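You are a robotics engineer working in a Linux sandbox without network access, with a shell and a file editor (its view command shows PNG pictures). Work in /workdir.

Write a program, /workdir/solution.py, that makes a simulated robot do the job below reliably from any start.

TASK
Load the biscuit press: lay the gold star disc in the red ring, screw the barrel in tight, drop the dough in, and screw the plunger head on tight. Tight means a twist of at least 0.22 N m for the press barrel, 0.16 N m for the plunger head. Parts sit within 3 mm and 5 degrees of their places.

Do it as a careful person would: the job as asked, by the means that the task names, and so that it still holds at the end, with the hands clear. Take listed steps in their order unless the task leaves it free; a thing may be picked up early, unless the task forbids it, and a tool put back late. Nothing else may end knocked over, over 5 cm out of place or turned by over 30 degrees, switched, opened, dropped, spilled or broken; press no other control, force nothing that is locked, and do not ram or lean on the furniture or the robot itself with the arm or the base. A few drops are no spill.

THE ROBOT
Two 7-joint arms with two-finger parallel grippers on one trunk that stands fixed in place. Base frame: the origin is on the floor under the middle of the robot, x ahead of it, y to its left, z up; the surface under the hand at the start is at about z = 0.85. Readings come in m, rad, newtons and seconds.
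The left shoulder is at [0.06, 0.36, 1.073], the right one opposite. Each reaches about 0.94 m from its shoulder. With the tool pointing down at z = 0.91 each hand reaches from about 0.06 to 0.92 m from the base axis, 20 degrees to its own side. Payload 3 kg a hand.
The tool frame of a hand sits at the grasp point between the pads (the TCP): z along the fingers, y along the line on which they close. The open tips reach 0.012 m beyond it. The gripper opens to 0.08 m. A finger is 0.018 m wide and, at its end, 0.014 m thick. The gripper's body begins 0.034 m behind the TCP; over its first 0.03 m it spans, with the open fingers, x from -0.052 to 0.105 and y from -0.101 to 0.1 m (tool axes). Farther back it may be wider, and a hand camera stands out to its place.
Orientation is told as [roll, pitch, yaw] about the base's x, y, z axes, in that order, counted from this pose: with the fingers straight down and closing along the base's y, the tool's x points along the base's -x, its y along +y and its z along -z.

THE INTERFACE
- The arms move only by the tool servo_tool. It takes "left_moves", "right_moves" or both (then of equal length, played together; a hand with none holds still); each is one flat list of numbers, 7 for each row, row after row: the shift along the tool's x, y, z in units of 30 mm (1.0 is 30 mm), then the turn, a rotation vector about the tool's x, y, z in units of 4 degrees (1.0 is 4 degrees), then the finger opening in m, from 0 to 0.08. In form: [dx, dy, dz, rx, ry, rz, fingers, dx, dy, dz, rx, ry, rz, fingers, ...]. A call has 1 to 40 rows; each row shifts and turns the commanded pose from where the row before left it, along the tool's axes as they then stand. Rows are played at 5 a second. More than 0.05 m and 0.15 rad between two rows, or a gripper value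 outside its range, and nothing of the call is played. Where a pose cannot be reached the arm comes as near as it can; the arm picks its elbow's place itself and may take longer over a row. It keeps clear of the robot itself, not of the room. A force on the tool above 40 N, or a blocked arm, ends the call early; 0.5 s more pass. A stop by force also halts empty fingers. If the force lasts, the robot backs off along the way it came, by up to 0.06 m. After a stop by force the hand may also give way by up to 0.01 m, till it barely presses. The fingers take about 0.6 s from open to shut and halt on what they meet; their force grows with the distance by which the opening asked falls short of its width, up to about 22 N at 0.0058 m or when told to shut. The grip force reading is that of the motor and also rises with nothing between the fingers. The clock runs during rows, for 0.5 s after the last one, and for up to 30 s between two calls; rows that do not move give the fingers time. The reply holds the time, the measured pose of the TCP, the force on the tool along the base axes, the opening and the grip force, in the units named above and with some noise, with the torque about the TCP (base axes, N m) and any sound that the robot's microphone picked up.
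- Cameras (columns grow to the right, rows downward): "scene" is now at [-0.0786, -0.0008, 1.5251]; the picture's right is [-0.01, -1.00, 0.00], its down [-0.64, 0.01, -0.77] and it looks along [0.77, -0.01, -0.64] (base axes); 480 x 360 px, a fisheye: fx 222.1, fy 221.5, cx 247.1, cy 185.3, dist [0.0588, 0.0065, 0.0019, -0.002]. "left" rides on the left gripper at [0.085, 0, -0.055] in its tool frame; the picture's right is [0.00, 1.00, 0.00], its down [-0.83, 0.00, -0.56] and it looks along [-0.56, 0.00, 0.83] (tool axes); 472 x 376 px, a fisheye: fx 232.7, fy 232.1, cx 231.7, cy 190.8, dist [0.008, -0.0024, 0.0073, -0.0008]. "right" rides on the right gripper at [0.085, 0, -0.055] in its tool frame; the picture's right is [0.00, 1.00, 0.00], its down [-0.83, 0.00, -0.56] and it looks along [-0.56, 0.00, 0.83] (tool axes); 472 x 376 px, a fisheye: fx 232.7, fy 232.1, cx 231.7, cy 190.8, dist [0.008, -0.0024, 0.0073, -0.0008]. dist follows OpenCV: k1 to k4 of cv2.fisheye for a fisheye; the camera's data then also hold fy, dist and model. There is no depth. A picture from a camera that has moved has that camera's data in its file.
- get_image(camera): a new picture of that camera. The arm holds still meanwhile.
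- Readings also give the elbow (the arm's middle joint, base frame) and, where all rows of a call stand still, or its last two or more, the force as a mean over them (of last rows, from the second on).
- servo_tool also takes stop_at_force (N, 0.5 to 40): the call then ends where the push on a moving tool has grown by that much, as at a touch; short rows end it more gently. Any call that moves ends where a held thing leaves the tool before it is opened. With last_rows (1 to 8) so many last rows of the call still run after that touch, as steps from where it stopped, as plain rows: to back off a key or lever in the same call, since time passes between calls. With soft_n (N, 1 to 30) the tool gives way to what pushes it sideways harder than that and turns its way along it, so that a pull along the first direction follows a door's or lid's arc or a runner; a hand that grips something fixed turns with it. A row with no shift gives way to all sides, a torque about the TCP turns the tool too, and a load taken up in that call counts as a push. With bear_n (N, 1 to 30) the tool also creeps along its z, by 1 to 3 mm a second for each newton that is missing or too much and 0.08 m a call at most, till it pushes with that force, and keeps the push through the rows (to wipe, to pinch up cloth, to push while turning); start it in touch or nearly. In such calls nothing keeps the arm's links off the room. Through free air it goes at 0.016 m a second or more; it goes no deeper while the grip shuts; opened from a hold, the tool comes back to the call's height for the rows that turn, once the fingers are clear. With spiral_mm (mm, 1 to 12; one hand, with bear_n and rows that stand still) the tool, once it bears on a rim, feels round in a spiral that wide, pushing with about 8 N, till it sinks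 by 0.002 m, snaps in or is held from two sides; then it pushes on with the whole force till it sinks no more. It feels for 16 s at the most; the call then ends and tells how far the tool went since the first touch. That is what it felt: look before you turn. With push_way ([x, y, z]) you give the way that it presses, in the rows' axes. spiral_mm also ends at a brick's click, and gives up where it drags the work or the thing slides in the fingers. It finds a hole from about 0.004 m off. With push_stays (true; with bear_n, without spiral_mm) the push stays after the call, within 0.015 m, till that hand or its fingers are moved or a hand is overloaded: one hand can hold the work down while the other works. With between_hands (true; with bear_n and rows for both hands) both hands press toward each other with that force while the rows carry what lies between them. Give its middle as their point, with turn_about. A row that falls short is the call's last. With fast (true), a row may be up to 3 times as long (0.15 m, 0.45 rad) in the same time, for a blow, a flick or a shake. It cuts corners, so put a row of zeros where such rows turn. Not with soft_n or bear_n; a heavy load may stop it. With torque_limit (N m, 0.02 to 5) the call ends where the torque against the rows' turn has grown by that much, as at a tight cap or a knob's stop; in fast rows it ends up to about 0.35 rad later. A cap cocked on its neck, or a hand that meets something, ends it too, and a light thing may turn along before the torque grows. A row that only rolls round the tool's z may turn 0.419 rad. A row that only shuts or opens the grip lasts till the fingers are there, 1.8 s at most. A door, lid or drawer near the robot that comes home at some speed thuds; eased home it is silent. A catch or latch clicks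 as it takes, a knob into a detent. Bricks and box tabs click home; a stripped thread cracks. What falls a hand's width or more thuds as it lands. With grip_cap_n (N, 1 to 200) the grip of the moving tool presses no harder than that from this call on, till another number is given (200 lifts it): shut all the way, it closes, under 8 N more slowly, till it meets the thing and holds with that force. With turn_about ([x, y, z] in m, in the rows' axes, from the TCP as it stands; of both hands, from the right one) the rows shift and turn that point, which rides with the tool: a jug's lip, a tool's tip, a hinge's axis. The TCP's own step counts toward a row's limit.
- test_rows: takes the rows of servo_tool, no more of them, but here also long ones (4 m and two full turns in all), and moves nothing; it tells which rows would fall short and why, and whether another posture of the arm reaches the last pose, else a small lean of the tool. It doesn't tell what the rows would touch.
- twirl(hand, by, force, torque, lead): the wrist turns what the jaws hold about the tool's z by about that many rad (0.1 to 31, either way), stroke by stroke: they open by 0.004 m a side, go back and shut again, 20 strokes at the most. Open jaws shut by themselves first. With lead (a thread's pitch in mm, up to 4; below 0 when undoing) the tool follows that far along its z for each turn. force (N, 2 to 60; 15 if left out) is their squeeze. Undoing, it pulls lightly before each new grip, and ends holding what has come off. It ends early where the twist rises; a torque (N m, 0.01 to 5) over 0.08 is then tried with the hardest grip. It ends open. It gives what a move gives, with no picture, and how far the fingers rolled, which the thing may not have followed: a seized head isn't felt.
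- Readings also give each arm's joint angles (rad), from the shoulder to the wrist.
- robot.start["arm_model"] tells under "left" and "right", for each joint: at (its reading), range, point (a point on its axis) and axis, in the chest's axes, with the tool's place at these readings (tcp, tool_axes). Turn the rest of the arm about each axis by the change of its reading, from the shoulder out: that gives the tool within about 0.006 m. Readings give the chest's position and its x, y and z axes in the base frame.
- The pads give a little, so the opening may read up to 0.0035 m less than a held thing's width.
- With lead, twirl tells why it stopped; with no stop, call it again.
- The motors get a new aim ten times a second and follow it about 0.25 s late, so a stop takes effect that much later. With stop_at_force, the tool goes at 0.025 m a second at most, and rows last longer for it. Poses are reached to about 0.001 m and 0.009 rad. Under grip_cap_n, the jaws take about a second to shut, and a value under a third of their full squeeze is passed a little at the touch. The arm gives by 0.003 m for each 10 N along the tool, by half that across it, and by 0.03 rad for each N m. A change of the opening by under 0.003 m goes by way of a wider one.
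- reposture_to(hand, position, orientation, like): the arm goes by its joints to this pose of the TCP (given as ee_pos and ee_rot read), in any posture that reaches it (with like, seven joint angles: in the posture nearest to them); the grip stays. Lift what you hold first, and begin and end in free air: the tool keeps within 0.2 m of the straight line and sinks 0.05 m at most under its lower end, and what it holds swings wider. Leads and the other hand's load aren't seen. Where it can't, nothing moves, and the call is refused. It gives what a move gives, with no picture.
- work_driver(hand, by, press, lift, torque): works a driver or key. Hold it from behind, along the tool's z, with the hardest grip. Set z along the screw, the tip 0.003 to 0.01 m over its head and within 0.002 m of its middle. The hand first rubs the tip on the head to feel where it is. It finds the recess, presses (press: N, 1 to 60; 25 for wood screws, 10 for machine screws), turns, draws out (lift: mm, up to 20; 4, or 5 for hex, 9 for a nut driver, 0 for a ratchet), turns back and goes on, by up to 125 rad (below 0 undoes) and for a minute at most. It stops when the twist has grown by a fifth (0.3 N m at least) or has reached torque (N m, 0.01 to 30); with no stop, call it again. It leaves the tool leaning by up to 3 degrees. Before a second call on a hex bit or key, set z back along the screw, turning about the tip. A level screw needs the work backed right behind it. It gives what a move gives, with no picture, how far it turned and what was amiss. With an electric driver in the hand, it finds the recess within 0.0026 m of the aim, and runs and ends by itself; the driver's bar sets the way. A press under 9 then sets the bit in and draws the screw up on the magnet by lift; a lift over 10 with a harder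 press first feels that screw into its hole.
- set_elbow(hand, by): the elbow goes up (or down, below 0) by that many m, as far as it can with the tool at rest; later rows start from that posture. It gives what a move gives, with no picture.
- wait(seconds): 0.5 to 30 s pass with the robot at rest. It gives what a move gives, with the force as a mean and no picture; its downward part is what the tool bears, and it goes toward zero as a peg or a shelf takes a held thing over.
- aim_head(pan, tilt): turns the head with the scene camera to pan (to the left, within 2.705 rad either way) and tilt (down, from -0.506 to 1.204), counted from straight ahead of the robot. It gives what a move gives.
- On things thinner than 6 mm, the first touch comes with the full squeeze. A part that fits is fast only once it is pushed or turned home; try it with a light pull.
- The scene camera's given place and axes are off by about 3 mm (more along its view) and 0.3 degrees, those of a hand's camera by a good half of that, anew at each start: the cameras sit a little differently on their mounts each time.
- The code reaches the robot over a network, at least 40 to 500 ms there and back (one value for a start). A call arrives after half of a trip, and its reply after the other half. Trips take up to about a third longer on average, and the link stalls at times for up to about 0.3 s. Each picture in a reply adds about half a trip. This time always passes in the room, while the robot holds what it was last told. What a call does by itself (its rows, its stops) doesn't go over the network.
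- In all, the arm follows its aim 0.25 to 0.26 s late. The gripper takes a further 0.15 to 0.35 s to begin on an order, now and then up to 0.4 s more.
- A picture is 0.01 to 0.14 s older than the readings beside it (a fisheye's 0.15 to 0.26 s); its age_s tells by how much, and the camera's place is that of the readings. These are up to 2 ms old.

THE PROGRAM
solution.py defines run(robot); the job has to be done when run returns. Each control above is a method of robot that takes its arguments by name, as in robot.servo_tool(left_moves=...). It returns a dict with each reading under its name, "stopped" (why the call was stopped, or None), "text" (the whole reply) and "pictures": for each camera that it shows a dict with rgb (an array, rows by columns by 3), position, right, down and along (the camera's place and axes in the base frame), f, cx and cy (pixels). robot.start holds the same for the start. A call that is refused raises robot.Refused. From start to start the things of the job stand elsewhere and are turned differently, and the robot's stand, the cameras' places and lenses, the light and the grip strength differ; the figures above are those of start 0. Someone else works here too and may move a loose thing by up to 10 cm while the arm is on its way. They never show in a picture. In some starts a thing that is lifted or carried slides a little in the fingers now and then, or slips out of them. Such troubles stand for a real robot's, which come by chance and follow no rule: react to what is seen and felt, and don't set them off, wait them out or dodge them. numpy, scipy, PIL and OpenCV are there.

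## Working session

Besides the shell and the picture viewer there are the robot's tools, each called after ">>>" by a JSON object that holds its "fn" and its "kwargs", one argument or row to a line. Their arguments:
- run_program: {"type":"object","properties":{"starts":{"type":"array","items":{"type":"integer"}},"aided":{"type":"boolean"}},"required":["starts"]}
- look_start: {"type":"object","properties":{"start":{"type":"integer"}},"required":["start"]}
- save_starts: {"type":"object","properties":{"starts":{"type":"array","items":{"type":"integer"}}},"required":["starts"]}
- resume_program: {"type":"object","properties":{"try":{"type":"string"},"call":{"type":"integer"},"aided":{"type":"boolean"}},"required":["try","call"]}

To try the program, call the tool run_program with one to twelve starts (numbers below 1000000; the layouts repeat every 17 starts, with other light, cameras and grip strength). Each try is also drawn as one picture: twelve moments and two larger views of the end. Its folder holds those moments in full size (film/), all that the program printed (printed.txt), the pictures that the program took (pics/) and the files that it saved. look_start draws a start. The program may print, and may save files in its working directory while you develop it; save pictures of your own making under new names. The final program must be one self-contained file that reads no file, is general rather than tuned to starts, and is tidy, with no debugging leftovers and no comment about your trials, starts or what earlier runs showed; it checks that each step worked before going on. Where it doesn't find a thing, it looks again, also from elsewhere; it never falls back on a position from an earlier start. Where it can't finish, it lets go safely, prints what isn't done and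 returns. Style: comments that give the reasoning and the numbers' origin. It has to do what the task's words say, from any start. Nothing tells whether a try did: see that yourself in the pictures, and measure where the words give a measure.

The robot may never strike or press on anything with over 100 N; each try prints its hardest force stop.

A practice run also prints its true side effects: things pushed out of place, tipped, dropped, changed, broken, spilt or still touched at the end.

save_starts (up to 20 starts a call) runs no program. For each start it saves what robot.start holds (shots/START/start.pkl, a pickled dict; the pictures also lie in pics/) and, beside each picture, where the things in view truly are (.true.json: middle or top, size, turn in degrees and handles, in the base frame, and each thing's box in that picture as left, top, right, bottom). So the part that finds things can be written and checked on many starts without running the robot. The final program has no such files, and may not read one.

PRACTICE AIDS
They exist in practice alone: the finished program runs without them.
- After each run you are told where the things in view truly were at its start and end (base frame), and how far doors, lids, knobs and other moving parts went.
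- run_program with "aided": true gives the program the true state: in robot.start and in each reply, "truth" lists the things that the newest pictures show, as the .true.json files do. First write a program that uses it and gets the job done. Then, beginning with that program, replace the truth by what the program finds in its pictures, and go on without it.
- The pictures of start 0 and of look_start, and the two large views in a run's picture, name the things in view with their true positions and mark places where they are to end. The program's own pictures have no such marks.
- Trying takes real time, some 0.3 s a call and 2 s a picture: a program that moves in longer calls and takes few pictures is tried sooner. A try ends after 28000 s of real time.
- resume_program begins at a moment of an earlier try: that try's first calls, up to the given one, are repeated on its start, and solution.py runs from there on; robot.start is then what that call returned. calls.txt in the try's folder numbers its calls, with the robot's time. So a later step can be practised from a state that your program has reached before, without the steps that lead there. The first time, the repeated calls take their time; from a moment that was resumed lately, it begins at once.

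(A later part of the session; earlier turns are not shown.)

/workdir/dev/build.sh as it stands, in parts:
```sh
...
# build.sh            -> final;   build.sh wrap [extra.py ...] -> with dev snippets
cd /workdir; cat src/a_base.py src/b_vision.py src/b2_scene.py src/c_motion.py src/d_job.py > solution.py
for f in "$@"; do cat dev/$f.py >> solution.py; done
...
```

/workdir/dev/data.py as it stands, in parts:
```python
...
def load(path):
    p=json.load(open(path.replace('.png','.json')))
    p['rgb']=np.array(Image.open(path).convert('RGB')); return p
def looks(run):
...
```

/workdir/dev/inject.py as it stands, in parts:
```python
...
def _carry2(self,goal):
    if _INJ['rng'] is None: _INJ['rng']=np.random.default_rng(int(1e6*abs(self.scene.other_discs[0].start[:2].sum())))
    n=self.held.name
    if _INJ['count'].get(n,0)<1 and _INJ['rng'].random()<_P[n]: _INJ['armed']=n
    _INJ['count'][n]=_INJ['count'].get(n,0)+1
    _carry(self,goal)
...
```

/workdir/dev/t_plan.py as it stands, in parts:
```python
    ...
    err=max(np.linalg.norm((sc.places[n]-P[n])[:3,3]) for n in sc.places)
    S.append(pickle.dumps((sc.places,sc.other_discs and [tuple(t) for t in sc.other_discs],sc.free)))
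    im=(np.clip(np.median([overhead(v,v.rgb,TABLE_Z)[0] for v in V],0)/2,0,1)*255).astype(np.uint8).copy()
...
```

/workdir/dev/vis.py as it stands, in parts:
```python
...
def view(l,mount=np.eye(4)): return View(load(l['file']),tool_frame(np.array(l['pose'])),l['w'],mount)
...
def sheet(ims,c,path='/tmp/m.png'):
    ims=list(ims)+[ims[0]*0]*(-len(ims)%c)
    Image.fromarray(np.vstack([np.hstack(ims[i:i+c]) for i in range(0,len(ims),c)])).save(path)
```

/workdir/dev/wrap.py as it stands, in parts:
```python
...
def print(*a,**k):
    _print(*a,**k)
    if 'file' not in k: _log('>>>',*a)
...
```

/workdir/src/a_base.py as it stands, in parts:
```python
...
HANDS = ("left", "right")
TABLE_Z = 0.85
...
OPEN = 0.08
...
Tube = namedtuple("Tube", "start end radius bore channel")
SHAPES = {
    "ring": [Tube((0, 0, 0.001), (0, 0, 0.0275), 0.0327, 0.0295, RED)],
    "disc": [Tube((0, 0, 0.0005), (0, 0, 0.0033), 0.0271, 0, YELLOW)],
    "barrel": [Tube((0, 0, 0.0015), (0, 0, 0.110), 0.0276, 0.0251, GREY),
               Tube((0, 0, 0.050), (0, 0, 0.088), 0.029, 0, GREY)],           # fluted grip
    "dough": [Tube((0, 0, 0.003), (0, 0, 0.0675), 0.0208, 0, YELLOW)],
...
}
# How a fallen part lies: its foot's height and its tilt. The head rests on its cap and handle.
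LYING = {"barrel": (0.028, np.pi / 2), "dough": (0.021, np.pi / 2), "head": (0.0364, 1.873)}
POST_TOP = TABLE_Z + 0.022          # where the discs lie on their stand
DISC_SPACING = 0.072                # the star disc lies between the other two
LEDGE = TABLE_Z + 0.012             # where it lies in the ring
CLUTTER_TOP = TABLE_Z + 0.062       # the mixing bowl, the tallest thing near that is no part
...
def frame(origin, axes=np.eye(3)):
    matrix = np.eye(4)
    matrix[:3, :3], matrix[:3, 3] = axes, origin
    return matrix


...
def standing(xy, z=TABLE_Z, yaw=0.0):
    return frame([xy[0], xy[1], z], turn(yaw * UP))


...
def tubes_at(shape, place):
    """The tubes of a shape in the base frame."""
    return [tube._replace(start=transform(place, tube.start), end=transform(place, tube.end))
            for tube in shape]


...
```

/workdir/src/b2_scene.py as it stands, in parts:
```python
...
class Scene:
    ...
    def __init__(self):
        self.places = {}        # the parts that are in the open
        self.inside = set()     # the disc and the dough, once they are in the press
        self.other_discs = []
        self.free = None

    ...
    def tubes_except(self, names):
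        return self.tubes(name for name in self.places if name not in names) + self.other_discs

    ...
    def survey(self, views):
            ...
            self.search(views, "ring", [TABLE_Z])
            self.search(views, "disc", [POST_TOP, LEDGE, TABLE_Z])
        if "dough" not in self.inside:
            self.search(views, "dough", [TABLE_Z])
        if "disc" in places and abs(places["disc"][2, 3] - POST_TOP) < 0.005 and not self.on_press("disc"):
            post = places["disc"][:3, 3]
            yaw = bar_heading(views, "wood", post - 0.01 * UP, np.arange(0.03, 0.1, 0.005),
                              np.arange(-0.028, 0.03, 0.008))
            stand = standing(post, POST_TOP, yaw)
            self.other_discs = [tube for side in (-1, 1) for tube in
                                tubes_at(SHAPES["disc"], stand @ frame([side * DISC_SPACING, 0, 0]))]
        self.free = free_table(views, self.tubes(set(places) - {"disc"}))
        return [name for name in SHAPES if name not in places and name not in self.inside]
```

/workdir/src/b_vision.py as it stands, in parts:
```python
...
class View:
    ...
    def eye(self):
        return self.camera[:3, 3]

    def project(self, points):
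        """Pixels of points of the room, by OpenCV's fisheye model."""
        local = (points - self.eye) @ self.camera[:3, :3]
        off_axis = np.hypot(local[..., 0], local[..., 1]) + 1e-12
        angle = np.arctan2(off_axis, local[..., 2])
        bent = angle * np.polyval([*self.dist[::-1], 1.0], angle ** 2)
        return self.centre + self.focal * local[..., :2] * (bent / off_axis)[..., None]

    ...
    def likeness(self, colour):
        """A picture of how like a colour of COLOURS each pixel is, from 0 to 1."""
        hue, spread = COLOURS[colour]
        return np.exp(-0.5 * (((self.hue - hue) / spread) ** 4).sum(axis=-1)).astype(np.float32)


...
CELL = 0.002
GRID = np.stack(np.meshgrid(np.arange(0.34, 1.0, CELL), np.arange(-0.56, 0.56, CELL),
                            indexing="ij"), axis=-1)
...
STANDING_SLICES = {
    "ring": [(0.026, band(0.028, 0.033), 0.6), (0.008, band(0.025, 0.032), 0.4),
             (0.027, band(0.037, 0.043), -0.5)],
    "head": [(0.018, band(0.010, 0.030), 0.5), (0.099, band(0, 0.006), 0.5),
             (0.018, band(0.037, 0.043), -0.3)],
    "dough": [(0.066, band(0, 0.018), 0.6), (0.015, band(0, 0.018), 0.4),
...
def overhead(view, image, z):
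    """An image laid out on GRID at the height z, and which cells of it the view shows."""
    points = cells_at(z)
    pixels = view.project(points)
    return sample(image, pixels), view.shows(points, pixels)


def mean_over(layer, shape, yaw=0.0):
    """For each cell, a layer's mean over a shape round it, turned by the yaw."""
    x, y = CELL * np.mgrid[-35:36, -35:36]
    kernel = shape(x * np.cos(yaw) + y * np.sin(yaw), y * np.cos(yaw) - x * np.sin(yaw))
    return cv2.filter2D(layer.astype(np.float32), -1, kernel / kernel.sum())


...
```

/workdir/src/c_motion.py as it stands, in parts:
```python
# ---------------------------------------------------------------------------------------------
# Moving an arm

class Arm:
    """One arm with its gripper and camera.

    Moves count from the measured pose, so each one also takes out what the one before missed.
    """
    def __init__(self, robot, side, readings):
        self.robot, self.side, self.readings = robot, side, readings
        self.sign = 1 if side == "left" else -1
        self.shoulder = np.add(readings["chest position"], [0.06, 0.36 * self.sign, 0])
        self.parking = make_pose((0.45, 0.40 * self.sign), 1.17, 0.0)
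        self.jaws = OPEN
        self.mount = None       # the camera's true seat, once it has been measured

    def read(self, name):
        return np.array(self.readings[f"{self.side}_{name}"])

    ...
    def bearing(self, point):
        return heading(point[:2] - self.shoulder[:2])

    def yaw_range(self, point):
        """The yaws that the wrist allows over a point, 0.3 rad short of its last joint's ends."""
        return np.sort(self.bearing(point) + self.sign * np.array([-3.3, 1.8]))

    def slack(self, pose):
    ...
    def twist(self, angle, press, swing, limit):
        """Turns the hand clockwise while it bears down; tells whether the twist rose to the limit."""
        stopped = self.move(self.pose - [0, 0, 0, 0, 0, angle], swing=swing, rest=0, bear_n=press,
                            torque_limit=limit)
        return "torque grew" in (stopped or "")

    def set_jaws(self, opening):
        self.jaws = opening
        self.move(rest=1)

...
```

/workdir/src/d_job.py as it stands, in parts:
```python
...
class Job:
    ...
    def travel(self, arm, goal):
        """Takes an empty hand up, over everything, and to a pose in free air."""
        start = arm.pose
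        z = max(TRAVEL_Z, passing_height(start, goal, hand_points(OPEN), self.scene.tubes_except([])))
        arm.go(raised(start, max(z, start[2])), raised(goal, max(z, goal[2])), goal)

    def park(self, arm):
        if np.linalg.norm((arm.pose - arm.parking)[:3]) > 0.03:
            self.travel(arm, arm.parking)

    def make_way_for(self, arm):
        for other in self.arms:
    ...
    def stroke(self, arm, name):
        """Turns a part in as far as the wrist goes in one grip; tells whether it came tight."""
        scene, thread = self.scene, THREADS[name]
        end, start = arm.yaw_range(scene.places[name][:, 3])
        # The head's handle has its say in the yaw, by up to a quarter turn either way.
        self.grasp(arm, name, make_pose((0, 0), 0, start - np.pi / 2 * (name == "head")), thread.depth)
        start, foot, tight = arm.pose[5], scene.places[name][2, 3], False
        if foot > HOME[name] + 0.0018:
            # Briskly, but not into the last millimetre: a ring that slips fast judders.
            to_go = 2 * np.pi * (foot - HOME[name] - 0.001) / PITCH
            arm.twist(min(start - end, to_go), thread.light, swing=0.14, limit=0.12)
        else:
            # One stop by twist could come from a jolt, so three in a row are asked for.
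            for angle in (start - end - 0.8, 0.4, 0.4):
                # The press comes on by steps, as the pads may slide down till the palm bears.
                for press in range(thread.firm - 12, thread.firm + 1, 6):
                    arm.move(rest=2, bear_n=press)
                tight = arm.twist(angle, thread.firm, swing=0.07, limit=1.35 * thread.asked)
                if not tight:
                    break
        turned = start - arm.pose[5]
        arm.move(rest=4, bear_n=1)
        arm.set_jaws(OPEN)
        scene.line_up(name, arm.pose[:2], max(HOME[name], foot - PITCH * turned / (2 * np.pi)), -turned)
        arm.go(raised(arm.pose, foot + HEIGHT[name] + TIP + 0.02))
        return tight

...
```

```bash
cd /workdir; grep -v "follow\|held" runs/026_start36/log.txt | sed -n 20,50p | cut -c1-420; echo; grep -A32 INJECTED runs/026_start37/log.txt | cut -c1-330; echo;  grep -A14 INJECTED runs/026_start41/log.txt | cut -c1-430
```

```text
 53  110.5 >>> Done: lay the star disc in the ring.
 59  124.9 feel_down False [ 0.7165 -0.1234  0.9376] foot None
 61  127.6 TOOK barrel right [ 0.7155 -0.1205  0.9391  0.005   0.004   0.292 ] w 0.0553 F 21.0 q [-2.063 -0.876  2.15   1.518  0.775  1.18  -0.349]
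 62  127.6 PICKED barrel sup 0.65 sight 0.51 err [-0.6  1.1  0. ] tilt 0.0/0 [ 0.5  0.4 89.1] [-3.6 -1.  86.3]
 65  135.8 >>> INJECTED barrel row 4 of 13 from [ 0.716 -0.12 ] -> [0.688, -0.088, 0.905] tilt 0 
 65  135.8 SCREWED barrel rel b-r 132 h-b 118
 65  135.8 >>> Looking again, because the barrel has slipped out.
 76  153.1    guess head standing_guesses 0.76
 76  153.1    guess barrel standing_guesses 0.70
 76  153.1    guess ring standing_guesses 0.00
 76  153.1    guess disc standing_guesses 0.63
 76  153.1    guess dough standing_guesses 0.80
 76  153.1 survey ['ring'] set() head [ 0.813 -0.298  0.85 ] err [ 0.3 -0.2  0.5] tilt 0.0/0; barrel [ 0.688 -0.088  0.85 ] err [0.1 0.1 0. ] tilt 0.0/0; disc [ 0.647 -0.033  0.864] err [ 1.8 -0.9  2.6] tilt 12.3/0; dough [ 0.684 -0.371  0.85 ] err [-0.  -0.1  0. ] tilt 0.0/0
 90  183.4    guess head standing_guesses 0.82
 90  183.4    guess barrel standing_guesses 0.79
 90  183.4    guess ring standing_guesses 0.00
 90  183.4    guess disc standing_guesses 0.58
 90  183.4    guess dough standing_guesses 0.80
 90  183.4 survey ['ring'] set() head [ 0.813 -0.298  0.85 ] err [0.2 0.  0.5] tilt 0.0/0; barrel [ 0.688 -0.088  0.85 ] err [0.1 0.1 0. ] tilt 0.0/0; disc [ 0.647 -0.031  0.865] err [2.1 0.6 3.2] tilt 13.4/0; dough [ 0.684 -0.371  0.85 ] err [-0.1  0.1  0. ] tilt 0.0/0
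 90  183.4 >>> Looking again, because the ring can't be found.
100  225.3    guess head standing_guesses 0.74
100  225.3    guess barrel standing_guesses 0.67
100  225.3    guess ring standing_guesses 0.00
100  225.3    guess disc standing_guesses 0.56
100  225.3    guess dough standing_guesses 0.78
100  225.3 survey ['ring'] set() head [ 0.813 -0.298  0.85 ] err [-0.1  0.3  0.5] tilt 0.0/0; barrel [ 0.688 -0.088  0.85 ] err [-0.4  0.3  0. ] tilt 0.0/0; disc [ 0.646 -0.031  0.866] err [1.4 0.6 4.3] tilt 12.3/0; dough [ 0.683 -0.37   0.85 ] err [-0.5  0.6  0. ] tilt 0.0/0
114  255.5    guess head standing_guesses 0.81
114  255.5    guess barrel standing_guesses 0.72
114  255.5    guess ring standing_guesses 0.00
114  255.5    guess disc standing_guesses 0.61
114  255.5    guess dough standing_guesses 0.79

 46  119.0 >>> INJECTED disc row 10 of 20 from [0.713 0.214] -> [0.67, 0.097, 0.851] tilt 0 
 46  119.0 held disc sup 1.00 sight 0.77 err [-21.7 -60.1 133.5] tilt 0.3/0 foot in tool [-0.   0.2  5.4]
 46  119.0 >>> Looking again, because the disc has slipped out.
 56  131.6    guess head standing_guesses 0.84
 56  131.6    guess barrel standing_guesses 0.60
 56  131.6    guess ring standing_guesses 0.79
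 56  131.6    guess disc standing_guesses 0.88
 56  131.6    guess dough standing_guesses 0.79
 56  131.6 survey [] set() head [0.591 0.137 0.85 ] err [-0.1 -0.5  0.5] tilt 0.0/0; barrel [ 0.717 -0.059  0.85 ] err [ 0.2 -0.2  0. ] tilt 0.0/0; ring [0.648 0.036 0.85 ] err [-0.5 -1.   0.5] tilt 0.0/0; disc [0.669 0.096 0.85 ] err [-0.8 -1.4  0.5] tilt 2.5/0; dough [ 0.743 -0.138  0.85 ] err [-1.  -0.4  0. ] tilt 0.0/0
 59  148.5 follow grasp disc True sup 1.00 sight 1.00 err [ 0.1 -1.3  0.3] tilt 2.3/0
 61  150.4 follow grasp disc True sup 1.00 sight 1.00 err [ 0.2 -2.5  0.7] tilt 1.5/0
 63  153.2    STOP stopped in row 5 (left hand): the force on the tool changed by as much as was asked; the commanded pose now lies on the row's line, as far along as th
 63  153.2 feel_down True [0.6732 0.094  0.8722] foot None
 63  153.2 >>> Looking again, because the fingers met something on their way down to the disc.
 72  166.3    guess head standing_guesses 0.82
 72  166.3    guess barrel standing_guesses 0.59
 72  166.3    guess ring standing_guesses 0.81
 72  166.3    guess disc standing_guesses 0.86
 72  166.3    guess dough standing_guesses 0.79
 72  166.3 survey [] set() head [0.591 0.138 0.85 ] err [-0.1 -0.5  0.5] tilt 0.0/0; barrel [ 0.717 -0.059  0.85 ] err [-0.   0.1  0. ] tilt 0.0/0; ring [0.648 0.036 0.85 ] err [-0.6 -0.9  0.5] tilt 0.0/0; disc [0.669 0.096 0.85 ] err [-0.8 -1.4  1. ] tilt 2.9/0; dough [ 0.743 -0.138  0.85 ] err [-1.1 -0.1  0. ] tilt 0.0/0
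 75  182.9 follow grasp disc True sup 1.00 sight 1.00 err [-0.2 -0.3  1. ] tilt 2.6/0
 77  184.8 follow grasp disc True sup 1.00 sight 1.00 err [ 0.2 -2.2  0.7] tilt 1.5/0
 79  187.6    STOP stopped in row 5 (left hand): the force on the tool changed by as much as was asked; the commanded pose now lies on the row's line, as far along as th
 79  187.6 feel_down True [0.6712 0.0941 0.872 ] foot None
 79  187.6 >>> Looking again, because the fingers met something on their way down to the disc.
 88  200.8    guess head standing_guesses 0.83
 88  200.8    guess barrel standing_guesses 0.57
 88  200.8    guess ring standing_guesses 0.83
 88  200.8    guess disc standing_guesses 0.86
 88  200.8    guess dough standing_guesses 0.79
 88  200.8 survey [] set() head [0.591 0.137 0.85 ] err [-0.1 -0.5  0.5] tilt 0.0/0; barrel [ 0.717 -0.059  0.85 ] err [ 0.2 -0.2  0. ] tilt 0.0/0; ring [0.648 0.036 0.85 ] err [-0.7 -0.9  0.5] tilt 0.0/0; disc [0.669 0.096 0.851] err [-0.9 -1.2  1.3] tilt 3.0/0; dough [ 0.743 -0.138  0.85 ] err [-0.9 -0.2  0. ] tilt 0.0/0
 91  216.3 follow grasp disc True sup 1.00 sight 1.00 err [ 0.1 -1.4  0.6] tilt 2.5/0
 93  218.3 follow grasp disc True sup 1.00 sight 1.00 err [ 0.1 -2.2  0.6] tilt 1.5/0

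169  414.7 >>> INJECTED dough row 1 of 24 from [0.842 0.081] -> [0.842, 0.081, 0.885] tilt 0 
169  414.7 held dough sup 0.90 sight 0.60 err [-191.9 -172.8  143.9] tilt 0.2/0 foot in tool [-26.3  -0.   47. ]
169  414.7 >>> Looking again, because the dough has slipped out.
179  433.2    guess head standing_guesses 0.64
179  433.2    guess barrel standing_guesses 0.58
179  433.2    guess dough standing_guesses 0.77
179  433.2 survey [] {'disc'} head [ 0.724 -0.18   0.85 ] err [ 1.1 -1.   0.5] tilt 0.0/0; barrel [ 0.651 -0.091  0.863] err [ 0.6 -0.3 -1.5] tilt 0.0/0; ring [ 0.651 -0.091  0.85 ] err [ 0.6 -0.3  0.5] tilt 0.0/0; dough [0.843 0.08  0.85 ] err [ 0.8 -0.7  0. ] tilt 0.0/0
182  450.6 follow grasp dough True sup 0.95 sight 1.00 err [0.6 0.5 0. ] tilt 0.0/0
184  452.9 follow grasp dough True sup 0.88 sight 1.00 err [0.4 0.3 0. ] tilt 0.0/0
185  457.0 feel_down False [0.8429 0.0828 0.9033] foot None
187  460.5 TOOK dough left [ 0.8431  0.0817  0.9046  0.004   0.499  -2.599 ] w 0.0418 F 28.3 q [ 0.464  0.997 -0.106  1.058 -0.428  0.836 -1.93 ]
188  460.5 PICKED dough sup 0.76 sight 0.59 err [ 0.  -0.  -0.3] tilt 0.0/0 [-27.4  -0.1  47.6] [-28.   -0.1  48.3]
189  463.7    STOP stopped in row 9 (left hand): the held thing left the tool; the commanded pose is now the measured one
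189  463.7       | stopped in row 9 (left hand): the held thing left the tool; the commanded pose is now the measured one
189  463.7 >>> Looking again, because the left hand didn't get there (stopped in row 9 (left hand): the held thing left the tool; the commanded pose is now the measured one).
--
230  557.2 >>> INJECTED head row 8 of 18 from [ 0.724 -0.18 ] -> [0.82, -0.192, 0.871] tilt 108 
230  557.2 held head sup 0.98 sight 0.77 err [-170.5  102.2  175. ] tilt 0.2/108 foot in tool [-0.3  0.5 99.2]
230  557.2 SCREWED head rel b-r 35 h-b 66
230  557.2 >>> Looking again, because the head has slipped out.
241  577.2    guess head standing_guesses 0.12
241  577.2    guess head fallen_guesses 0.94
241  577.2    guess barrel standing_guesses 0.59
241  577.2 survey [] {'disc', 'dough'} head [ 0.805 -0.144  0.885] err [ 1.2  0.3 -1.4] tilt 107.2/108; barrel [ 0.651 -0.091  0.863] err [ 0.7 -0.4 -1.5] tilt 0.0/0; ring [ 0.651 -0.091  0.85 ] err [ 0.7 -0.4  0.5] tilt 0.0/0
241  577.2 SCREWED head rel b-r 35 h-b 66
241  577.2 >>> Looking again, because no hand can get at the fallen head.
251  609.9    guess head standing_guesses 0.14
251  609.9    guess head fallen_guesses 0.89
251  609.9    guess barrel standing_guesses 0.55
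251  609.9 survey [] {'disc', 'dough'} head [ 0.805 -0.144  0.885] err [ 1.3  0.1 -1.7] tilt 107.2/108; barrel [ 0.651 -0.092  0.863] err [ 0.8 -0.6 -1.8] tilt 0.0/0; ring [ 0.651 -0.092  0.85 ] err [ 0.8 -0.6  0.5] tilt 0.0/0
251  609.9 SCREWED head rel b-r 35 h-b 66
```

View /workdir/runs/026_start37/film.png

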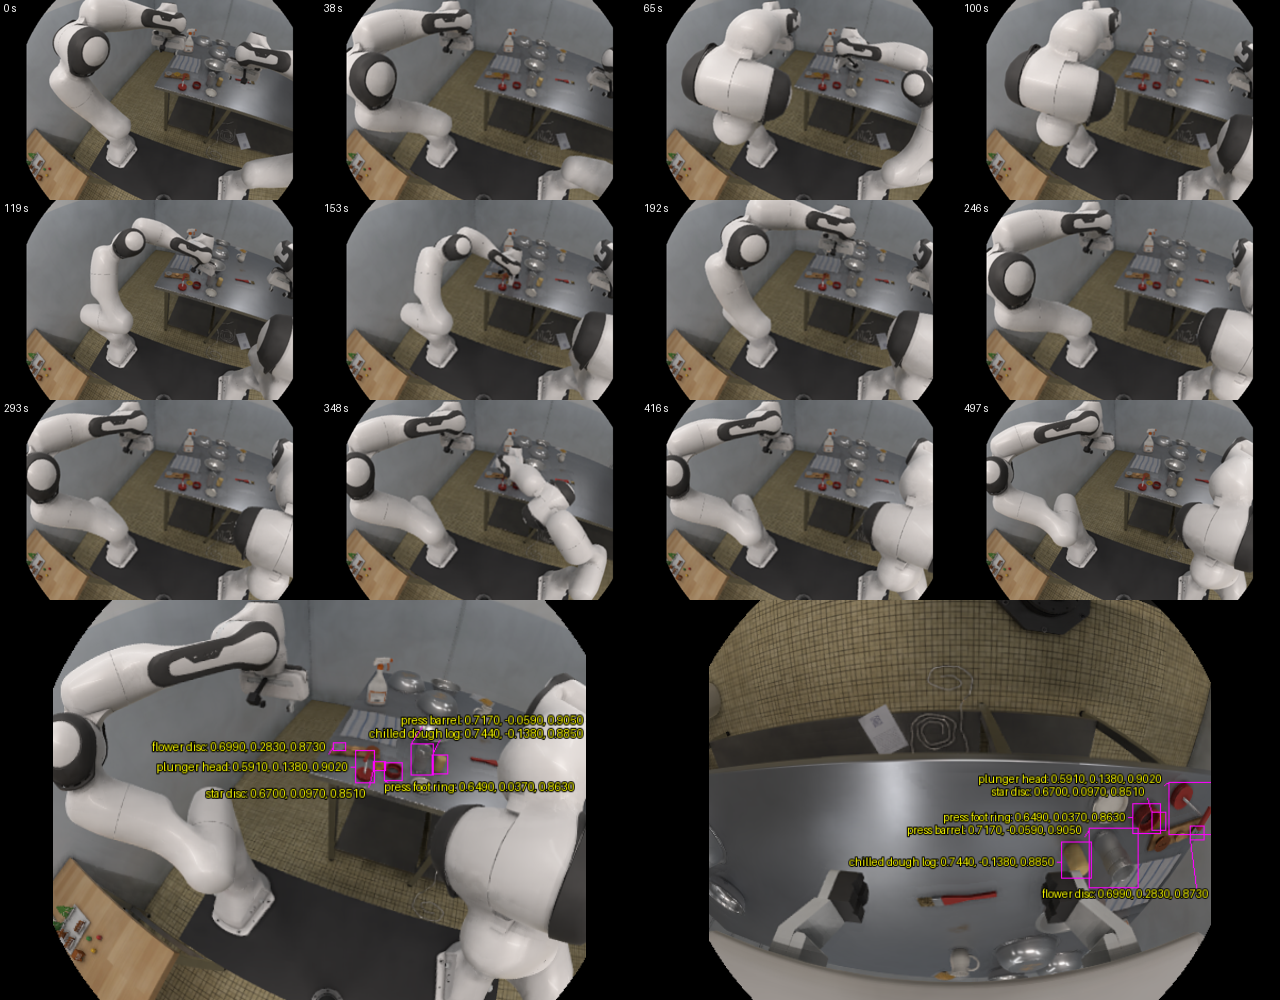

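```bash
cd /workdir; grep -H TOOK runs/02[356]_*/log.txt | sed 's/runs.//; s/.log.txt://; s/ w .* q / q /' | awk '{print}' | cut -c1-170; python - <<'E'
import json,pickle,numpy as np
L=json.load(open('runs/026_start37/looks.json'))
seen={}
for l in L:
    for t in l['truth']: seen[t['name']]=t
for n,t in seen.items(): print(n,{k:v for k,v in t.items() if k not in('name','box','boxes')})
st=pickle.load(open('shots/0/start.pkl','rb'))
for h in ('left','right'): print([j['range'] for j in st['arm_model'][h]['joints']] if 'joints' in st['arm_model'][h] else st['arm_model'][h])
E
```

```text
025_start25 22   52.6 TOOK ring right [ 0.698  -0.0725  0.8796  0.      0.002   0.195 ] q [ 0.18   0.705  0.295  1.573 -0.243  0.902  0.367]
025_start25 52  130.9 TOOK disc left [ 0.5972  0.1613  0.8773  0.002   0.     -2.43  ] q [ 0.052  0.372  0.302  2.138 -0.178  0.654 -1.953]
025_start25 68  158.8 TOOK barrel left [ 0.4931  0.0705  0.9378  0.002   0.005  -0.569 ] q [ 0.442  0.113  0.148  2.304 -0.026  0.731  0.04 ]
025_start25147  354.9 TOOK dough left [ 0.4808  0.1727  0.905  -0.005  -0.002  -0.401 ] q [0.328 0.028 0.091 2.527 0.003 0.583 0.014]
025_start25165  392.0 TOOK head right [ 0.5906 -0.2511  0.9496  0.     -0.002  -0.351 ] q [ 0.442  0.147 -0.241  2.227  0.049  0.771  0.518]
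025_start27 42  116.1 TOOK disc left [ 0.6013  0.2187  0.8762  0.      0.     -1.459 ] q [-0.529  0.463  0.785  2.166 -0.51   0.703 -0.855]
025_start27 63  147.4 TOOK barrel right [ 0.6916 -0.1078  0.9372 -0.004   0.      0.326 ] q [-2.016 -0.791  2.196  1.621  0.698  1.101 -0.335]
025_start27135  309.4 TOOK dough left [ 0.499   0.1094  0.9034  0.002  -0.002  -0.508 ] q [-0.33   0.213  0.834  2.372 -0.267  0.641  0.202]
025_start27157  345.9 TOOK head right [ 0.5528 -0.2134  0.9483 -0.005   0.     -0.484 ] q [-1.475 -0.433  1.742  2.293  0.572  0.86   0.368]
025_start28 24   50.3 TOOK ring right [ 0.5919 -0.2445  0.8791 -0.004  -0.002  -0.714 ] q [ 0.084  0.288  0.127  2.241 -0.072  0.616  0.979]
025_start28 56  121.1 TOOK disc left [ 0.6178  0.1779  0.8765 -0.002  -0.253  -1.002 ] q [ 0.016  0.361  0.284  2.222  0.185  0.387 -0.894]
025_start28 72  146.7 TOOK barrel left [ 0.5982  0.0064  0.9386 -0.002  -0.002  -0.567 ] q [ 0.389  0.44   0.211  1.827 -0.113  0.883  0.086]
025_start28191  378.7 TOOK dough left [ 0.7299  0.0994  0.9035  0.004  -0.251  -1.574 ] q [ 0.246  0.668  0.101  1.564  0.236  0.841 -1.403]
025_start28210  411.6 TOOK head right [ 0.7539 -0.2514  0.9486  0.     -0.248  -0.946 ] q [ 0.134  0.546  0.075  1.646 -0.347  0.874  1.354]
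025_start29 42  101.7 TOOK disc left [0.6212 0.2247 0.8766 0.     0.002  1.17  ] q [-0.346  0.44   0.586  2.108 -0.375  0.695  1.66 ]
025_start29 62  130.0 TOOK barrel right [ 0.7339 -0.0095  0.9375  0.004   0.005   0.428 ] q [-2.154 -1.033  2.251  1.126  0.768  1.306 -0.257]
025_start29143  299.4 TOOK dough left [ 0.7376  0.0847  0.9042  0.002   0.002  -0.365 ] q [-2.25  -0.897  2.421  1.36   0.611  1.112 -0.276]
025_start29164  333.3 TOOK head right [ 0.7264 -0.1321  0.9475  0.003   0.002  -0.63  ] q [-0.29   0.782  0.822  1.501 -0.606  1.124  1.281]
025_start30 23   67.5 TOOK ring right [ 0.7469 -0.0812  0.8797  0.      0.002   0.157 ] q [ 0.283  0.826  0.141  1.332 -0.124  0.995  0.29 ]
025_start30 53  139.6 TOOK disc left [ 0.5535  0.1546  0.8769 -0.003   0.004  -1.073 ] q [-0.096  0.305  0.48   2.271 -0.241  0.616 -0.511]
025_start30 69  166.0 TOOK barrel left [ 0.7236  0.2568  0.9381  0.003   0.     -0.138 ] q [-0.072  0.527  0.264  1.696 -0.168  0.941  0.119]
025_start30158  371.8 TOOK dough right [ 0.6612 -0.0146  0.9057 -0.002   0.      0.47  ] q [ 0.937  0.691 -0.506  1.593  0.386  0.96  -0.166]
025_start30180  410.6 TOOK head left [ 0.6921  0.0933  0.9485  0.      0.     -0.414 ] q [ 0.147  0.562  0.302  1.62  -0.19   0.99   0.096]
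025_start33 23   55.8 TOOK ring left [ 0.7591  0.0417  0.8792  0.002   0.004  -0.936 ] q [ 0.161  0.986  0.438  1.115 -0.407  1.124 -0.337]
025_start33 54  134.0 TOOK disc left [ 0.6626  0.2672  0.8763  0.002  -0.002   1.258 ] q [-0.236  0.483  0.403  1.984 -0.279  0.73   1.595]
025_start33 74  169.1 TOOK barrel left [ 0.6195  0.0998  0.9376  0.004   0.003  -0.424 ] q [-0.237  0.471  0.731  1.927 -0.403  0.897  0.274]
025_start33156  365.5 TOOK dough left [0.5709 0.2052 0.9038 0.     0.007  0.068 ] q [-0.391  0.274  0.681  2.265 -0.267  0.686  0.55 ]
025_start33176  405.5 TOOK head right [ 0.7787 -0.1266  0.95    0.295   0.     -1.082 ] q [ 0.367  0.63  -0.07   1.564  0.148  0.663  1.295]
026_start34 42  100.8 TOOK disc left [ 0.645   0.2723  0.8778  0.002  -0.005  -1.355 ] q [-0.574  0.536  0.745  2.044 -0.522  0.754 -0.86 ]
026_start34 62  129.9 TOOK barrel right [ 0.5575 -0.1932  0.9377  0.005  -0.005   0.269 ] q [-1.496 -0.532  1.785  2.257  0.7    0.888 -0.431]
026_start35 23   59.1 TOOK ring left [ 0.7511  0.0047  0.8784  0.003  -0.248  -0.991 ] q [ 0.161  0.883  0.396  1.368 -0.25   0.733 -0.433]
026_start35 54  146.5 TOOK disc left [ 0.7332  0.2068  0.8778  0.002  -0.005  -1.599 ] q [-0.04   0.681  0.312  1.627 -0.248  0.873 -1.232]
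026_start36 41   97.7 TOOK disc left [ 0.6096  0.1593  0.878   0.001  -0.002  -1.208 ] q [-0.483  0.576  0.86   2.059 -0.623  0.784 -0.447]
026_start36 61  127.6 TOOK barrel right [ 0.7155 -0.1205  0.9391  0.005   0.004   0.292 ] q [-2.063 -0.876  2.15   1.518  0.775  1.18  -0.349]
026_start37 42  110.7 TOOK disc left [ 0.7127  0.2138  0.8775  0.002   0.004  -1.424 ] q [-0.487  0.817  0.848  1.695 -0.728  0.974 -0.785]
026_start38 38   83.2 TOOK ring right [ 0.596  -0.2323  0.8776 -0.002  -0.255   1.749 ] q [ 0.01   0.314  0.18   2.213  0.337  0.642 -1.838]
026_start38 63  142.4 TOOK ring right [ 0.6252 -0.1534  0.8788  0.     -0.255   2.389 ] q [-0.014  0.499  0.339  1.918  0.08   0.88  -2.15 ]
026_start38 95  217.9 TOOK disc left [ 0.5999  0.1848  0.877   0.004  -0.251  -1.346 ] q [ 0.009  0.33   0.281  2.243  0.286  0.475 -1.325]
026_start38118  247.4 TOOK barrel left [ 0.6369  0.0194  0.9377 -0.004   0.     -0.517 ] q [ 0.368  0.513  0.188  1.709 -0.112  0.929  0.084]
026_start39 42  103.5 TOOK disc left [ 0.5999  0.1124  0.8764 -0.002  -0.005  -0.939 ] q [-0.424  0.628  0.895  2.021 -0.675  0.813 -0.072]
026_start39 63  136.7 TOOK barrel right [ 0.672  -0.2665  0.9379 -0.002   0.004   0.094 ] q [-0.719  0.6    0.972  1.901 -0.602  0.97   0.44 ]
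026_start40 41  101.0 TOOK disc left [ 0.6842  0.1478  0.8768 -0.002   0.003  -1.527 ] q [-0.386  0.785  0.838  1.737 -0.705  0.951 -0.785]
026_start40 62  151.9 TOOK disc left [ 0.6846  0.1495  0.8769  0.      0.     -1.531 ] q [-0.183  0.661  0.576  1.761 -0.459  0.857 -0.927]
026_start40 81  182.3 TOOK barrel right [ 0.7878 -0.1429  0.9377  0.     -0.002   0.232 ] q [-2.334 -1.033  2.241  1.136  0.775  1.297 -0.255]
026_start41 38   93.5 TOOK ring right [ 0.7665 -0.028   0.8778 -0.003  -0.248   0.564 ] q [ 0.239  0.853  0.258  1.384 -0.243  0.686 -0.007]
026_start41 68  170.1 TOOK disc left [ 0.669   0.3048  0.8753  0.002  -0.002  -1.297 ] q [-0.215  0.473  0.316  1.984 -0.215  0.714 -1.065]
026_start41 84  199.8 TOOK barrel left [ 0.7115  0.1298  0.9383  0.005   0.002  -0.321 ] q [ 0.164  0.581  0.213  1.599 -0.145  0.979  0.105]
026_start41165  404.4 TOOK dough left [ 0.8419  0.0807  0.9035  0.002   0.498  -3.2912] q [ 0.148  0.92   0.271  1.286 -0.565  0.511 -2.595]
026_start41187  460.5 TOOK dough left [ 0.8431  0.0817  0.9046  0.004   0.499  -2.599 ] q [ 0.464  0.997 -0.106  1.058 -0.428  0.836 -1.93 ]
026_start41208  509.9 TOOK dough left [ 0.8403  0.0918  0.9044 -0.002  -0.255  -0.307 ] q [ 0.483  0.993 -0.253  1.056  0.262  0.866 -0.082]
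026_start41226  548.2 TOOK head right [ 0.7242 -0.18    0.9492 -0.001  -0.003   0.993 ] q [ 0.585  0.579 -0.387  1.611  0.25   0.998 -0.874]
press foot ring {'centre': [0.649, 0.037, 0.863], 'size': [0.066, 0.066, 0.027], 'yaw': -63.0, 'tilt': 0, 'foot_top_z': [0.85, 0.877]}
star disc {'centre': [0.67, 0.097, 0.851], 'size': [0.055, 0.055, 0.003], 'yaw': -42.0, 'tilt': 0, 'foot_top_z': [0.85, 0.853]}
chilled dough log {'centre': [0.744, -0.138, 0.885], 'size': [0.042, 0.042, 0.07], 'yaw': 85.0, 'tilt': 0, 'foot_top_z': [0.85, 0.92]}
press barrel {'centre': [0.717, -0.059, 0.905], 'size': [0.055, 0.055, 0.11], 'yaw': -6.0, 'tilt': 0, 'foot_top_z': [0.85, 0.96]}
plunger head {'centre': [0.591, 0.138, 0.902], 'size': [0.066, 0.066, 0.105], 'yaw': 177.0, 'tilt': 0, 'foot_top_z': [0.85, 0.955]}
dough dish {'centre': [0.618, -0.085, 0.857], 'size': [0.088, 0.086, 0.014], 'yaw': -90.0, 'tilt': 0, 'foot_top_z': [0.85, 0.864]}
flower disc {'centre': [0.699, 0.283, 0.873], 'size': [0.055, 0.055, 0.003], 'yaw': -77.0, 'tilt': 0, 'foot_top_z': [0.872, 0.875]}
disc stand {'centre': [0.716, 0.213, 0.861], 'size': [0.21, 0.064, 0.022], 'yaw': -77.0, 'tilt': 0, 'foot_top_z': [0.85, 0.872]}
ribbon disc {'centre': [0.732, 0.142, 0.873], 'size': [0.055, 0.055, 0.003], 'yaw': -77.0, 'tilt': 0, 'foot_top_z': [0.872, 0.875]}
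tapered steel bowl {'centre': [0.96, -0.08, 0.88], 'size': [0.207, 0.207, 0.061], 'yaw': -90.0, 'tilt': 0, 'foot_top_z': [0.85, 0.911]}
drying cloth {'centre': [0.952, 0.189, 0.851], 'corners': [[1.086, 0.067, 0.851], [1.071, 0.327, 0.852], [0.809, 0.315, 0.851], [0.823, 0.056, 0.853]], 'top_z': 0.853}
{'at': [0.14434, -0.2974, 0.15952, 2.26404, 0.05044, 1.17199, 0.27751], 'range': [[-2.86234, 2.86234], [-1.72788, 1.72788], [-2.86234, 2.86234], [0.10472, 3.03687], [-2.86234, 2.86234], [-0.57596, 3.12414], [-3.64774, 2.07694]], 'point': [[0.06, 0.36, 0.0], [0.06, 0.36, 0.0], [-0.0316, 0.3733, 0.3021], [0.0435, 0.3491, 0.326], [0.4135, 0.2395, 0.2528], [0.4135, 0.2395, 0.2528], [0.4981, 0.2154, 0.1458]], 'axis': [[0.0, 0.0, -1.0], [0.1438, 0.9896, 0.0], [0.29, -0.0422, -0.9561], [0.2924, 0.9552, 0.0466], [-0.8863, 0.2524, 0.3884], [0.2739, 0.9618, 0.0001], [0.0001, -0.0002, 1.0]], 'slides': [False, False, False, False, False, False, False], 'tcp': [0.4981, 0.2154, 0.0458], 'tool_axes': [[-1.0, 0.0, 0.0001], [0.0, 1.0, 0.0002], [-0.0001, 0.0002, -1.0]]}
{'at': [0.09076, -0.2159, 0.08098, 2.04902, 0.01798, 1.30778, 0.16528], 'range': [[-2.86234, 2.86234], [-1.72788, 1.72788], [-2.86234, 2.86234], [0.10472, 3.03687], [-2.86234, 2.86234], [-0.57596, 3.12414], [-3.64774, 2.07694]], 'point': [[0.06, -0.36, 0.0], [0.06, -0.36, 0.0], [-0.0074, -0.3661, 0.3087], [0.072, -0.3522, 0.3263], [0.4586, -0.2862, 0.3061], [0.4586, -0.2862, 0.3061], [0.5454, -0.2718, 0.1991]], 'axis': [[0.0, 0.0, 1.0], [-0.0906, 0.9959, 0.0], [-0.2133, -0.0194, 0.9768], [-0.1691, 0.9855, -0.0173], [0.9525, 0.1588, -0.26], [-0.1645, 0.9864, 0.0], [0.0, 0.0, -1.0]], 'slides': [False, False, False, False, False, False, False], 'tcp': [0.5454, -0.2717, 0.0991], 'tool_axes': [[-1.0, 0.0001, 0.0], [0.0001, 1.0, 0.0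], [0.0, 0.0, -1.0]]}
```

```bash
cd /workdir; for r in runs/025_start2[579] runs/025_start3[03] runs/026_start41; do echo $r; grep " twist" $r/log.txt | sed "s/{.*}//; s/ F .*//" | awk '{printf "%s/%s q7=%s | ", $4,$5,$NF} END{print ""}'; done; grep -h "      |" runs/02[56]*/log.txt | cut -c12-110 | sed 's/[0-9]\+/N/g' | sort | uniq -c | sort -rn | head -20
```

```text
runs/025_start25
5.11/12 q7=1.714 | 5.10/12 q7=1.662 | 5.10/12 q7=1.62 | 3.37/12 q7=-0.108 | 4.30/28 q7=-2.707 | 0.40/28 q7=-2.559 | 0.40/28 q7=-2.405 | 4.88/10 q7=1.796 | 3.15/10 q7=1.801 | 3.15/10 q7=1.799 | 3.15/10 q7=1.787 | 2.04/10 q7=0.688 | 3.46/22 q7=0.049 | 0.40/22 q7=0.154 | 0.40/22 q7=0.295 | 
runs/025_start27
5.10/12 q7=-2.826 | 5.10/12 q7=-2.857 | 5.10/12 q7=-2.876 | 4.30/28 q7=-1.92 | 0.40/28 q7=-2.059 | 0.40/28 q7=-2.192 | 4.29/10 q7=-3.412 | 3.14/10 q7=-3.517 | 3.15/10 q7=-3.545 | 3.14/10 q7=-3.557 | 2.35/22 q7=-2.806 | 3.14/22 q7=-2.456 | 0.40/22 q7=-2.606 | 0.40/22 q7=-2.749 | 
runs/025_start29
5.10/12 q7=-3.355 | 5.09/12 q7=-3.348 | 5.11/12 q7=-3.353 | 1.78/12 q7=-0.019 | 4.30/28 q7=-0.426 | 0.40/28 q7=-0.578 | 0.40/28 q7=-0.744 | 4.45/10 q7=-2.697 | 3.14/10 q7=-2.663 | 3.15/10 q7=-2.663 | 3.15/10 q7=-2.655 | 3.15/10 q7=-2.644 | 2.34/22 q7=-1.454 | 0.40/22 q7=-1.506 | 0.40/22 q7=-1.655 | 
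runs/025_start30
5.10/12 q7=1.742 | 5.11/12 q7=1.721 | 5.10/12 q7=1.696 | 3.87/12 q7=0.48 | 4.29/28 q7=-3.138 | 4.29/28 q7=-3.182 | 0.40/28 q7=-2.971 | 0.40/28 q7=-2.824 | 3.78/10 q7=1.792 | 3.15/10 q7=1.791 | 3.15/10 q7=1.792 | 3.15/10 q7=1.799 | 2.45/10 q7=1.105 | 3.04/22 q7=1.0 | 3.15/22 q7=-1.941 | 0.40/22 q7=-1.744 | 0.40/22 q7=-1.635 | 
runs/025_start33
5.10/12 q7=1.78 | 5.10/12 q7=1.738 | 5.10/12 q7=1.679 | 3.56/12 q7=0.154 | 4.30/28 q7=-2.929 | 0.40/28 q7=-2.77 | 0.40/28 q7=-2.623 | 4.89/10 q7=1.812 | 3.14/10 q7=1.803 | 3.15/10 q7=1.808 | 3.13/10 q7=1.805 | 2.59/10 q7=1.264 | 2.89/22 q7=0.108 | 0.40/22 q7=0.267 | 0.40/22 q7=0.4 | 
runs/026_start41
5.10/12 q7=1.559 | 5.10/12 q7=1.527 | 5.10/12 q7=1.508 | 2.01/12 q7=-1.424 | 4.30/28 q7=-1.426 | 0.40/28 q7=-1.288 | 0.40/28 q7=-1.147 | 
     19       | stopped in row N (right hand): the torque grew by the amount asked; the commanded pose is n
     10       | stopped in row N (left hand): the torque grew by the amount asked; the commanded pose is no
      5       | stopped in row N (right hand): the torque grew by the amount asked; the commanded pose is 
      5       | stopped in row N (right hand): the force on the tool passed its limit at N N (the readings
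      5       | stopped in row N (left hand): the torque grew by the amount asked; the commanded pose is n
      2       | heard: thud
      1       | stopped in row N (left hand): the held thing left the tool; the commanded pose is now the m
```

```bash
cd /workdir; python - <<'E'
s=open('src/c_motion.py').read()
s=s.replace('''# Moving an arm

class Arm:''','''# Moving an arm

WRIST_RANGE = np.array([-3.3, 1.8])     # of the last joint, about 0.3 rad short of its ends


class Arm:''')
s=s.replace('''        """The yaws that the wrist allows over a point, 0.3 rad short of its last joint's ends."""
        return np.sort(self.bearing(point) + self.sign * np.array([-3.3, 1.8]))
''','''        """The yaws that the wrist allows over a point."""
        return np.sort(self.bearing(point) + self.sign * WRIST_RANGE)

    def turn_left(self):
        """How far the wrist can still turn clockwise."""
        return self.sign * self.read("joint angles")[6] - min(self.sign * WRIST_RANGE)
''')
s=s.replace('''        self.jaws = OPEN
        self.mount''','''        self.first_posture = self.read("joint angles")
        self.jaws = OPEN
        self.mount''')
s=s.replace('''    def set_jaws(self''','''    def untwist(self):
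        """The elbow wanders as the hand goes about, and the first joints with it; this resets them."""
        if abs(self.read("joint angles")[2] - self.first_posture[2]) > 0.5:
            self.readings.update(self.robot.reposture_to(
                hand=self.side, position=self.read("ee_pos").tolist(),
                orientation=self.read("ee_rot").tolist(), like=self.first_posture.tolist()))

    def set_jaws(self''')
open('src/c_motion.py','w').write(s)

s=open('src/d_job.py').read()
s=s.replace('''            self.travel(arm, arm.parking)
''','''            self.travel(arm, arm.parking)
            arm.untwist()
''')
s=s.replace('''        end, start = arm.yaw_range(scene.places[name][:, 3])
''','''        start = arm.yaw_range(scene.places[name][:, 3])[1]
''')
s=s.replace("arm.twist(min(start - end, to_go)","arm.twist(min(arm.turn_left(), to_go)")
s=s.replace("for angle in (start - end - 0.8, 0.4, 0.4):","for angle in (arm.turn_left() - 0.8, 0.4, 0.4):")
open('src/d_job.py','w').write(s)

s=open('src/b2_scene.py').read()
s=s.replace('''        self.other_discs = []''','''        self.stand = []         # the disc stand with the other two discs, as tubes''')
s=s.replace("+ self.other_discs","+ self.stand")
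s=s.replace('''            stand = standing(post, POST_TOP, yaw)
            self.other_discs = [tube for side in (-1, 1) for tube in
                                tubes_at(SHAPES["disc"], stand @ frame([side * DISC_SPACING, 0, 0]))]
''','''            self.stand = tubes_at(STAND, standing(post, TABLE_Z, yaw))
''')
open('src/b2_scene.py','w').write(s)

s=open('src/a_base.py').read()
s=s.replace('''DISC_SPACING = 0.072                # the star disc lies between the other two
''','')
s=s.replace('''# How a fallen part lies''','''# The disc stand, round the star disc's post: the other two discs, and its board, 0.01 m thick.
STAND = [Tube((-0.072, 0, 0.022), (-0.072, 0, 0.025), 0.0275, 0, None),
         Tube((0.072, 0, 0.022), (0.072, 0, 0.025), 0.0275, 0, None),
         Tube((-0.09, 0, -0.022), (0.09, 0, -0.022), 0.032, 0, None)]
# How a fallen part lies''')
open('src/a_base.py','w').write(s)
s=open('dev/inject.py').read().replace('other_discs','stand'); open('dev/inject.py','w').write(s)
E
cd dev; sed -i 's/sc.other_discs and \[tuple(t) for t in sc.other_discs\]/[tuple(t) for t in sc.stand]/' t_plan.py
cat >> vis.py <<'E'
import pickle
ST=pickle.load(open('/workdir/shots/0/start.pkl','rb')); ARMS=[Arm(None,h,ST) for h in HANDS]
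def mview(l): return view(l,np.eye(4) if l['mount'] is None else np.array(l['mount']))
def surveys(run):
    """groups of 4 consecutive survey looks"""
    L=looks('/workdir/runs/'+run); S=[l for l in L if l['tag']=='survey']; return [S[i:i+4] for i in range(0,len(S)-3,4)]
E
cat > t_tmp.py <<'E'
from vis import *
ims=[]
for run,k in (('026_start36',2),('026_start34',2),('026_start38',4),('026_start39',2),('026_start40',3)):
    G=surveys(run)[k]; V=[mview(l) for l in G]; xy=np.array(G[3]['T']['ring']['centre'][:2]); c=np.round((xy-GRID[0,0])/CELL).astype(int)
    print(run,G[0]['n'],G[3]['T']['disc']['centre'],xy)
    for v in V:
        out=[]
        for h,sh,w in STANDING_SLICES['ring']:
            lay,shown=overhead(v,v.likeness('red'),TABLE_Z+h); out.append(mean_over(np.where(shown,lay,w<0),sh)[c[0]-1:c[0]+2,c[1]-1:c[1]+2].max())
        print('   ',np.array(out))
        p=v.project(np.r_[xy,.87]).astype(int); im=(np.clip(v.rgb/2.2,0,1)**.7*255).astype(np.uint8)
        ims.append(cv2.resize(cv2.getRectSubPix(im,(90,90),tuple(map(float,p))),(240,240),interpolation=cv2.INTER_CUBIC))
sheet(ims,4)
E
python t_tmp.py
```

```text
026_start36 69 [0.645, -0.032, 0.863] [ 0.65 -0.03]
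    [0.69 0.45 0.22]
    [0.7  0.51 0.29]
    [0.72 0.44 0.2 ]
    [0.72 0.52 0.27]
026_start34 70 [0.623, 0.07, 0.863] [0.62 0.07]
    [0.64 0.36 0.11]
    [0.46 0.39 0.22]
    [0.71 0.45 0.2 ]
    [0.68 0.54 0.3 ]
026_start38 125 [0.539, 0.044, 0.863] [0.54 0.04]
    [0.71 0.3  0.02]
    [0.62 0.45 0.23]
    [0.62 0.38 0.19]
    [0.61 0.32 0.17]
026_start39 71 [0.626, -0.08, 0.863] [ 0.62 -0.08]
    [0.6  0.43 0.21]
    [0.56 0.53 0.28]
    [0.71 0.41 0.11]
    [0.76 0.5  0.25]
026_start40 89 [0.628, -0.018, 0.863] [ 0.63 -0.02]
    [0.7  0.42 0.19]
    [0.59 0.49 0.27]
    [0.72 0.42 0.15]
    [0.73 0.52 0.29]
```

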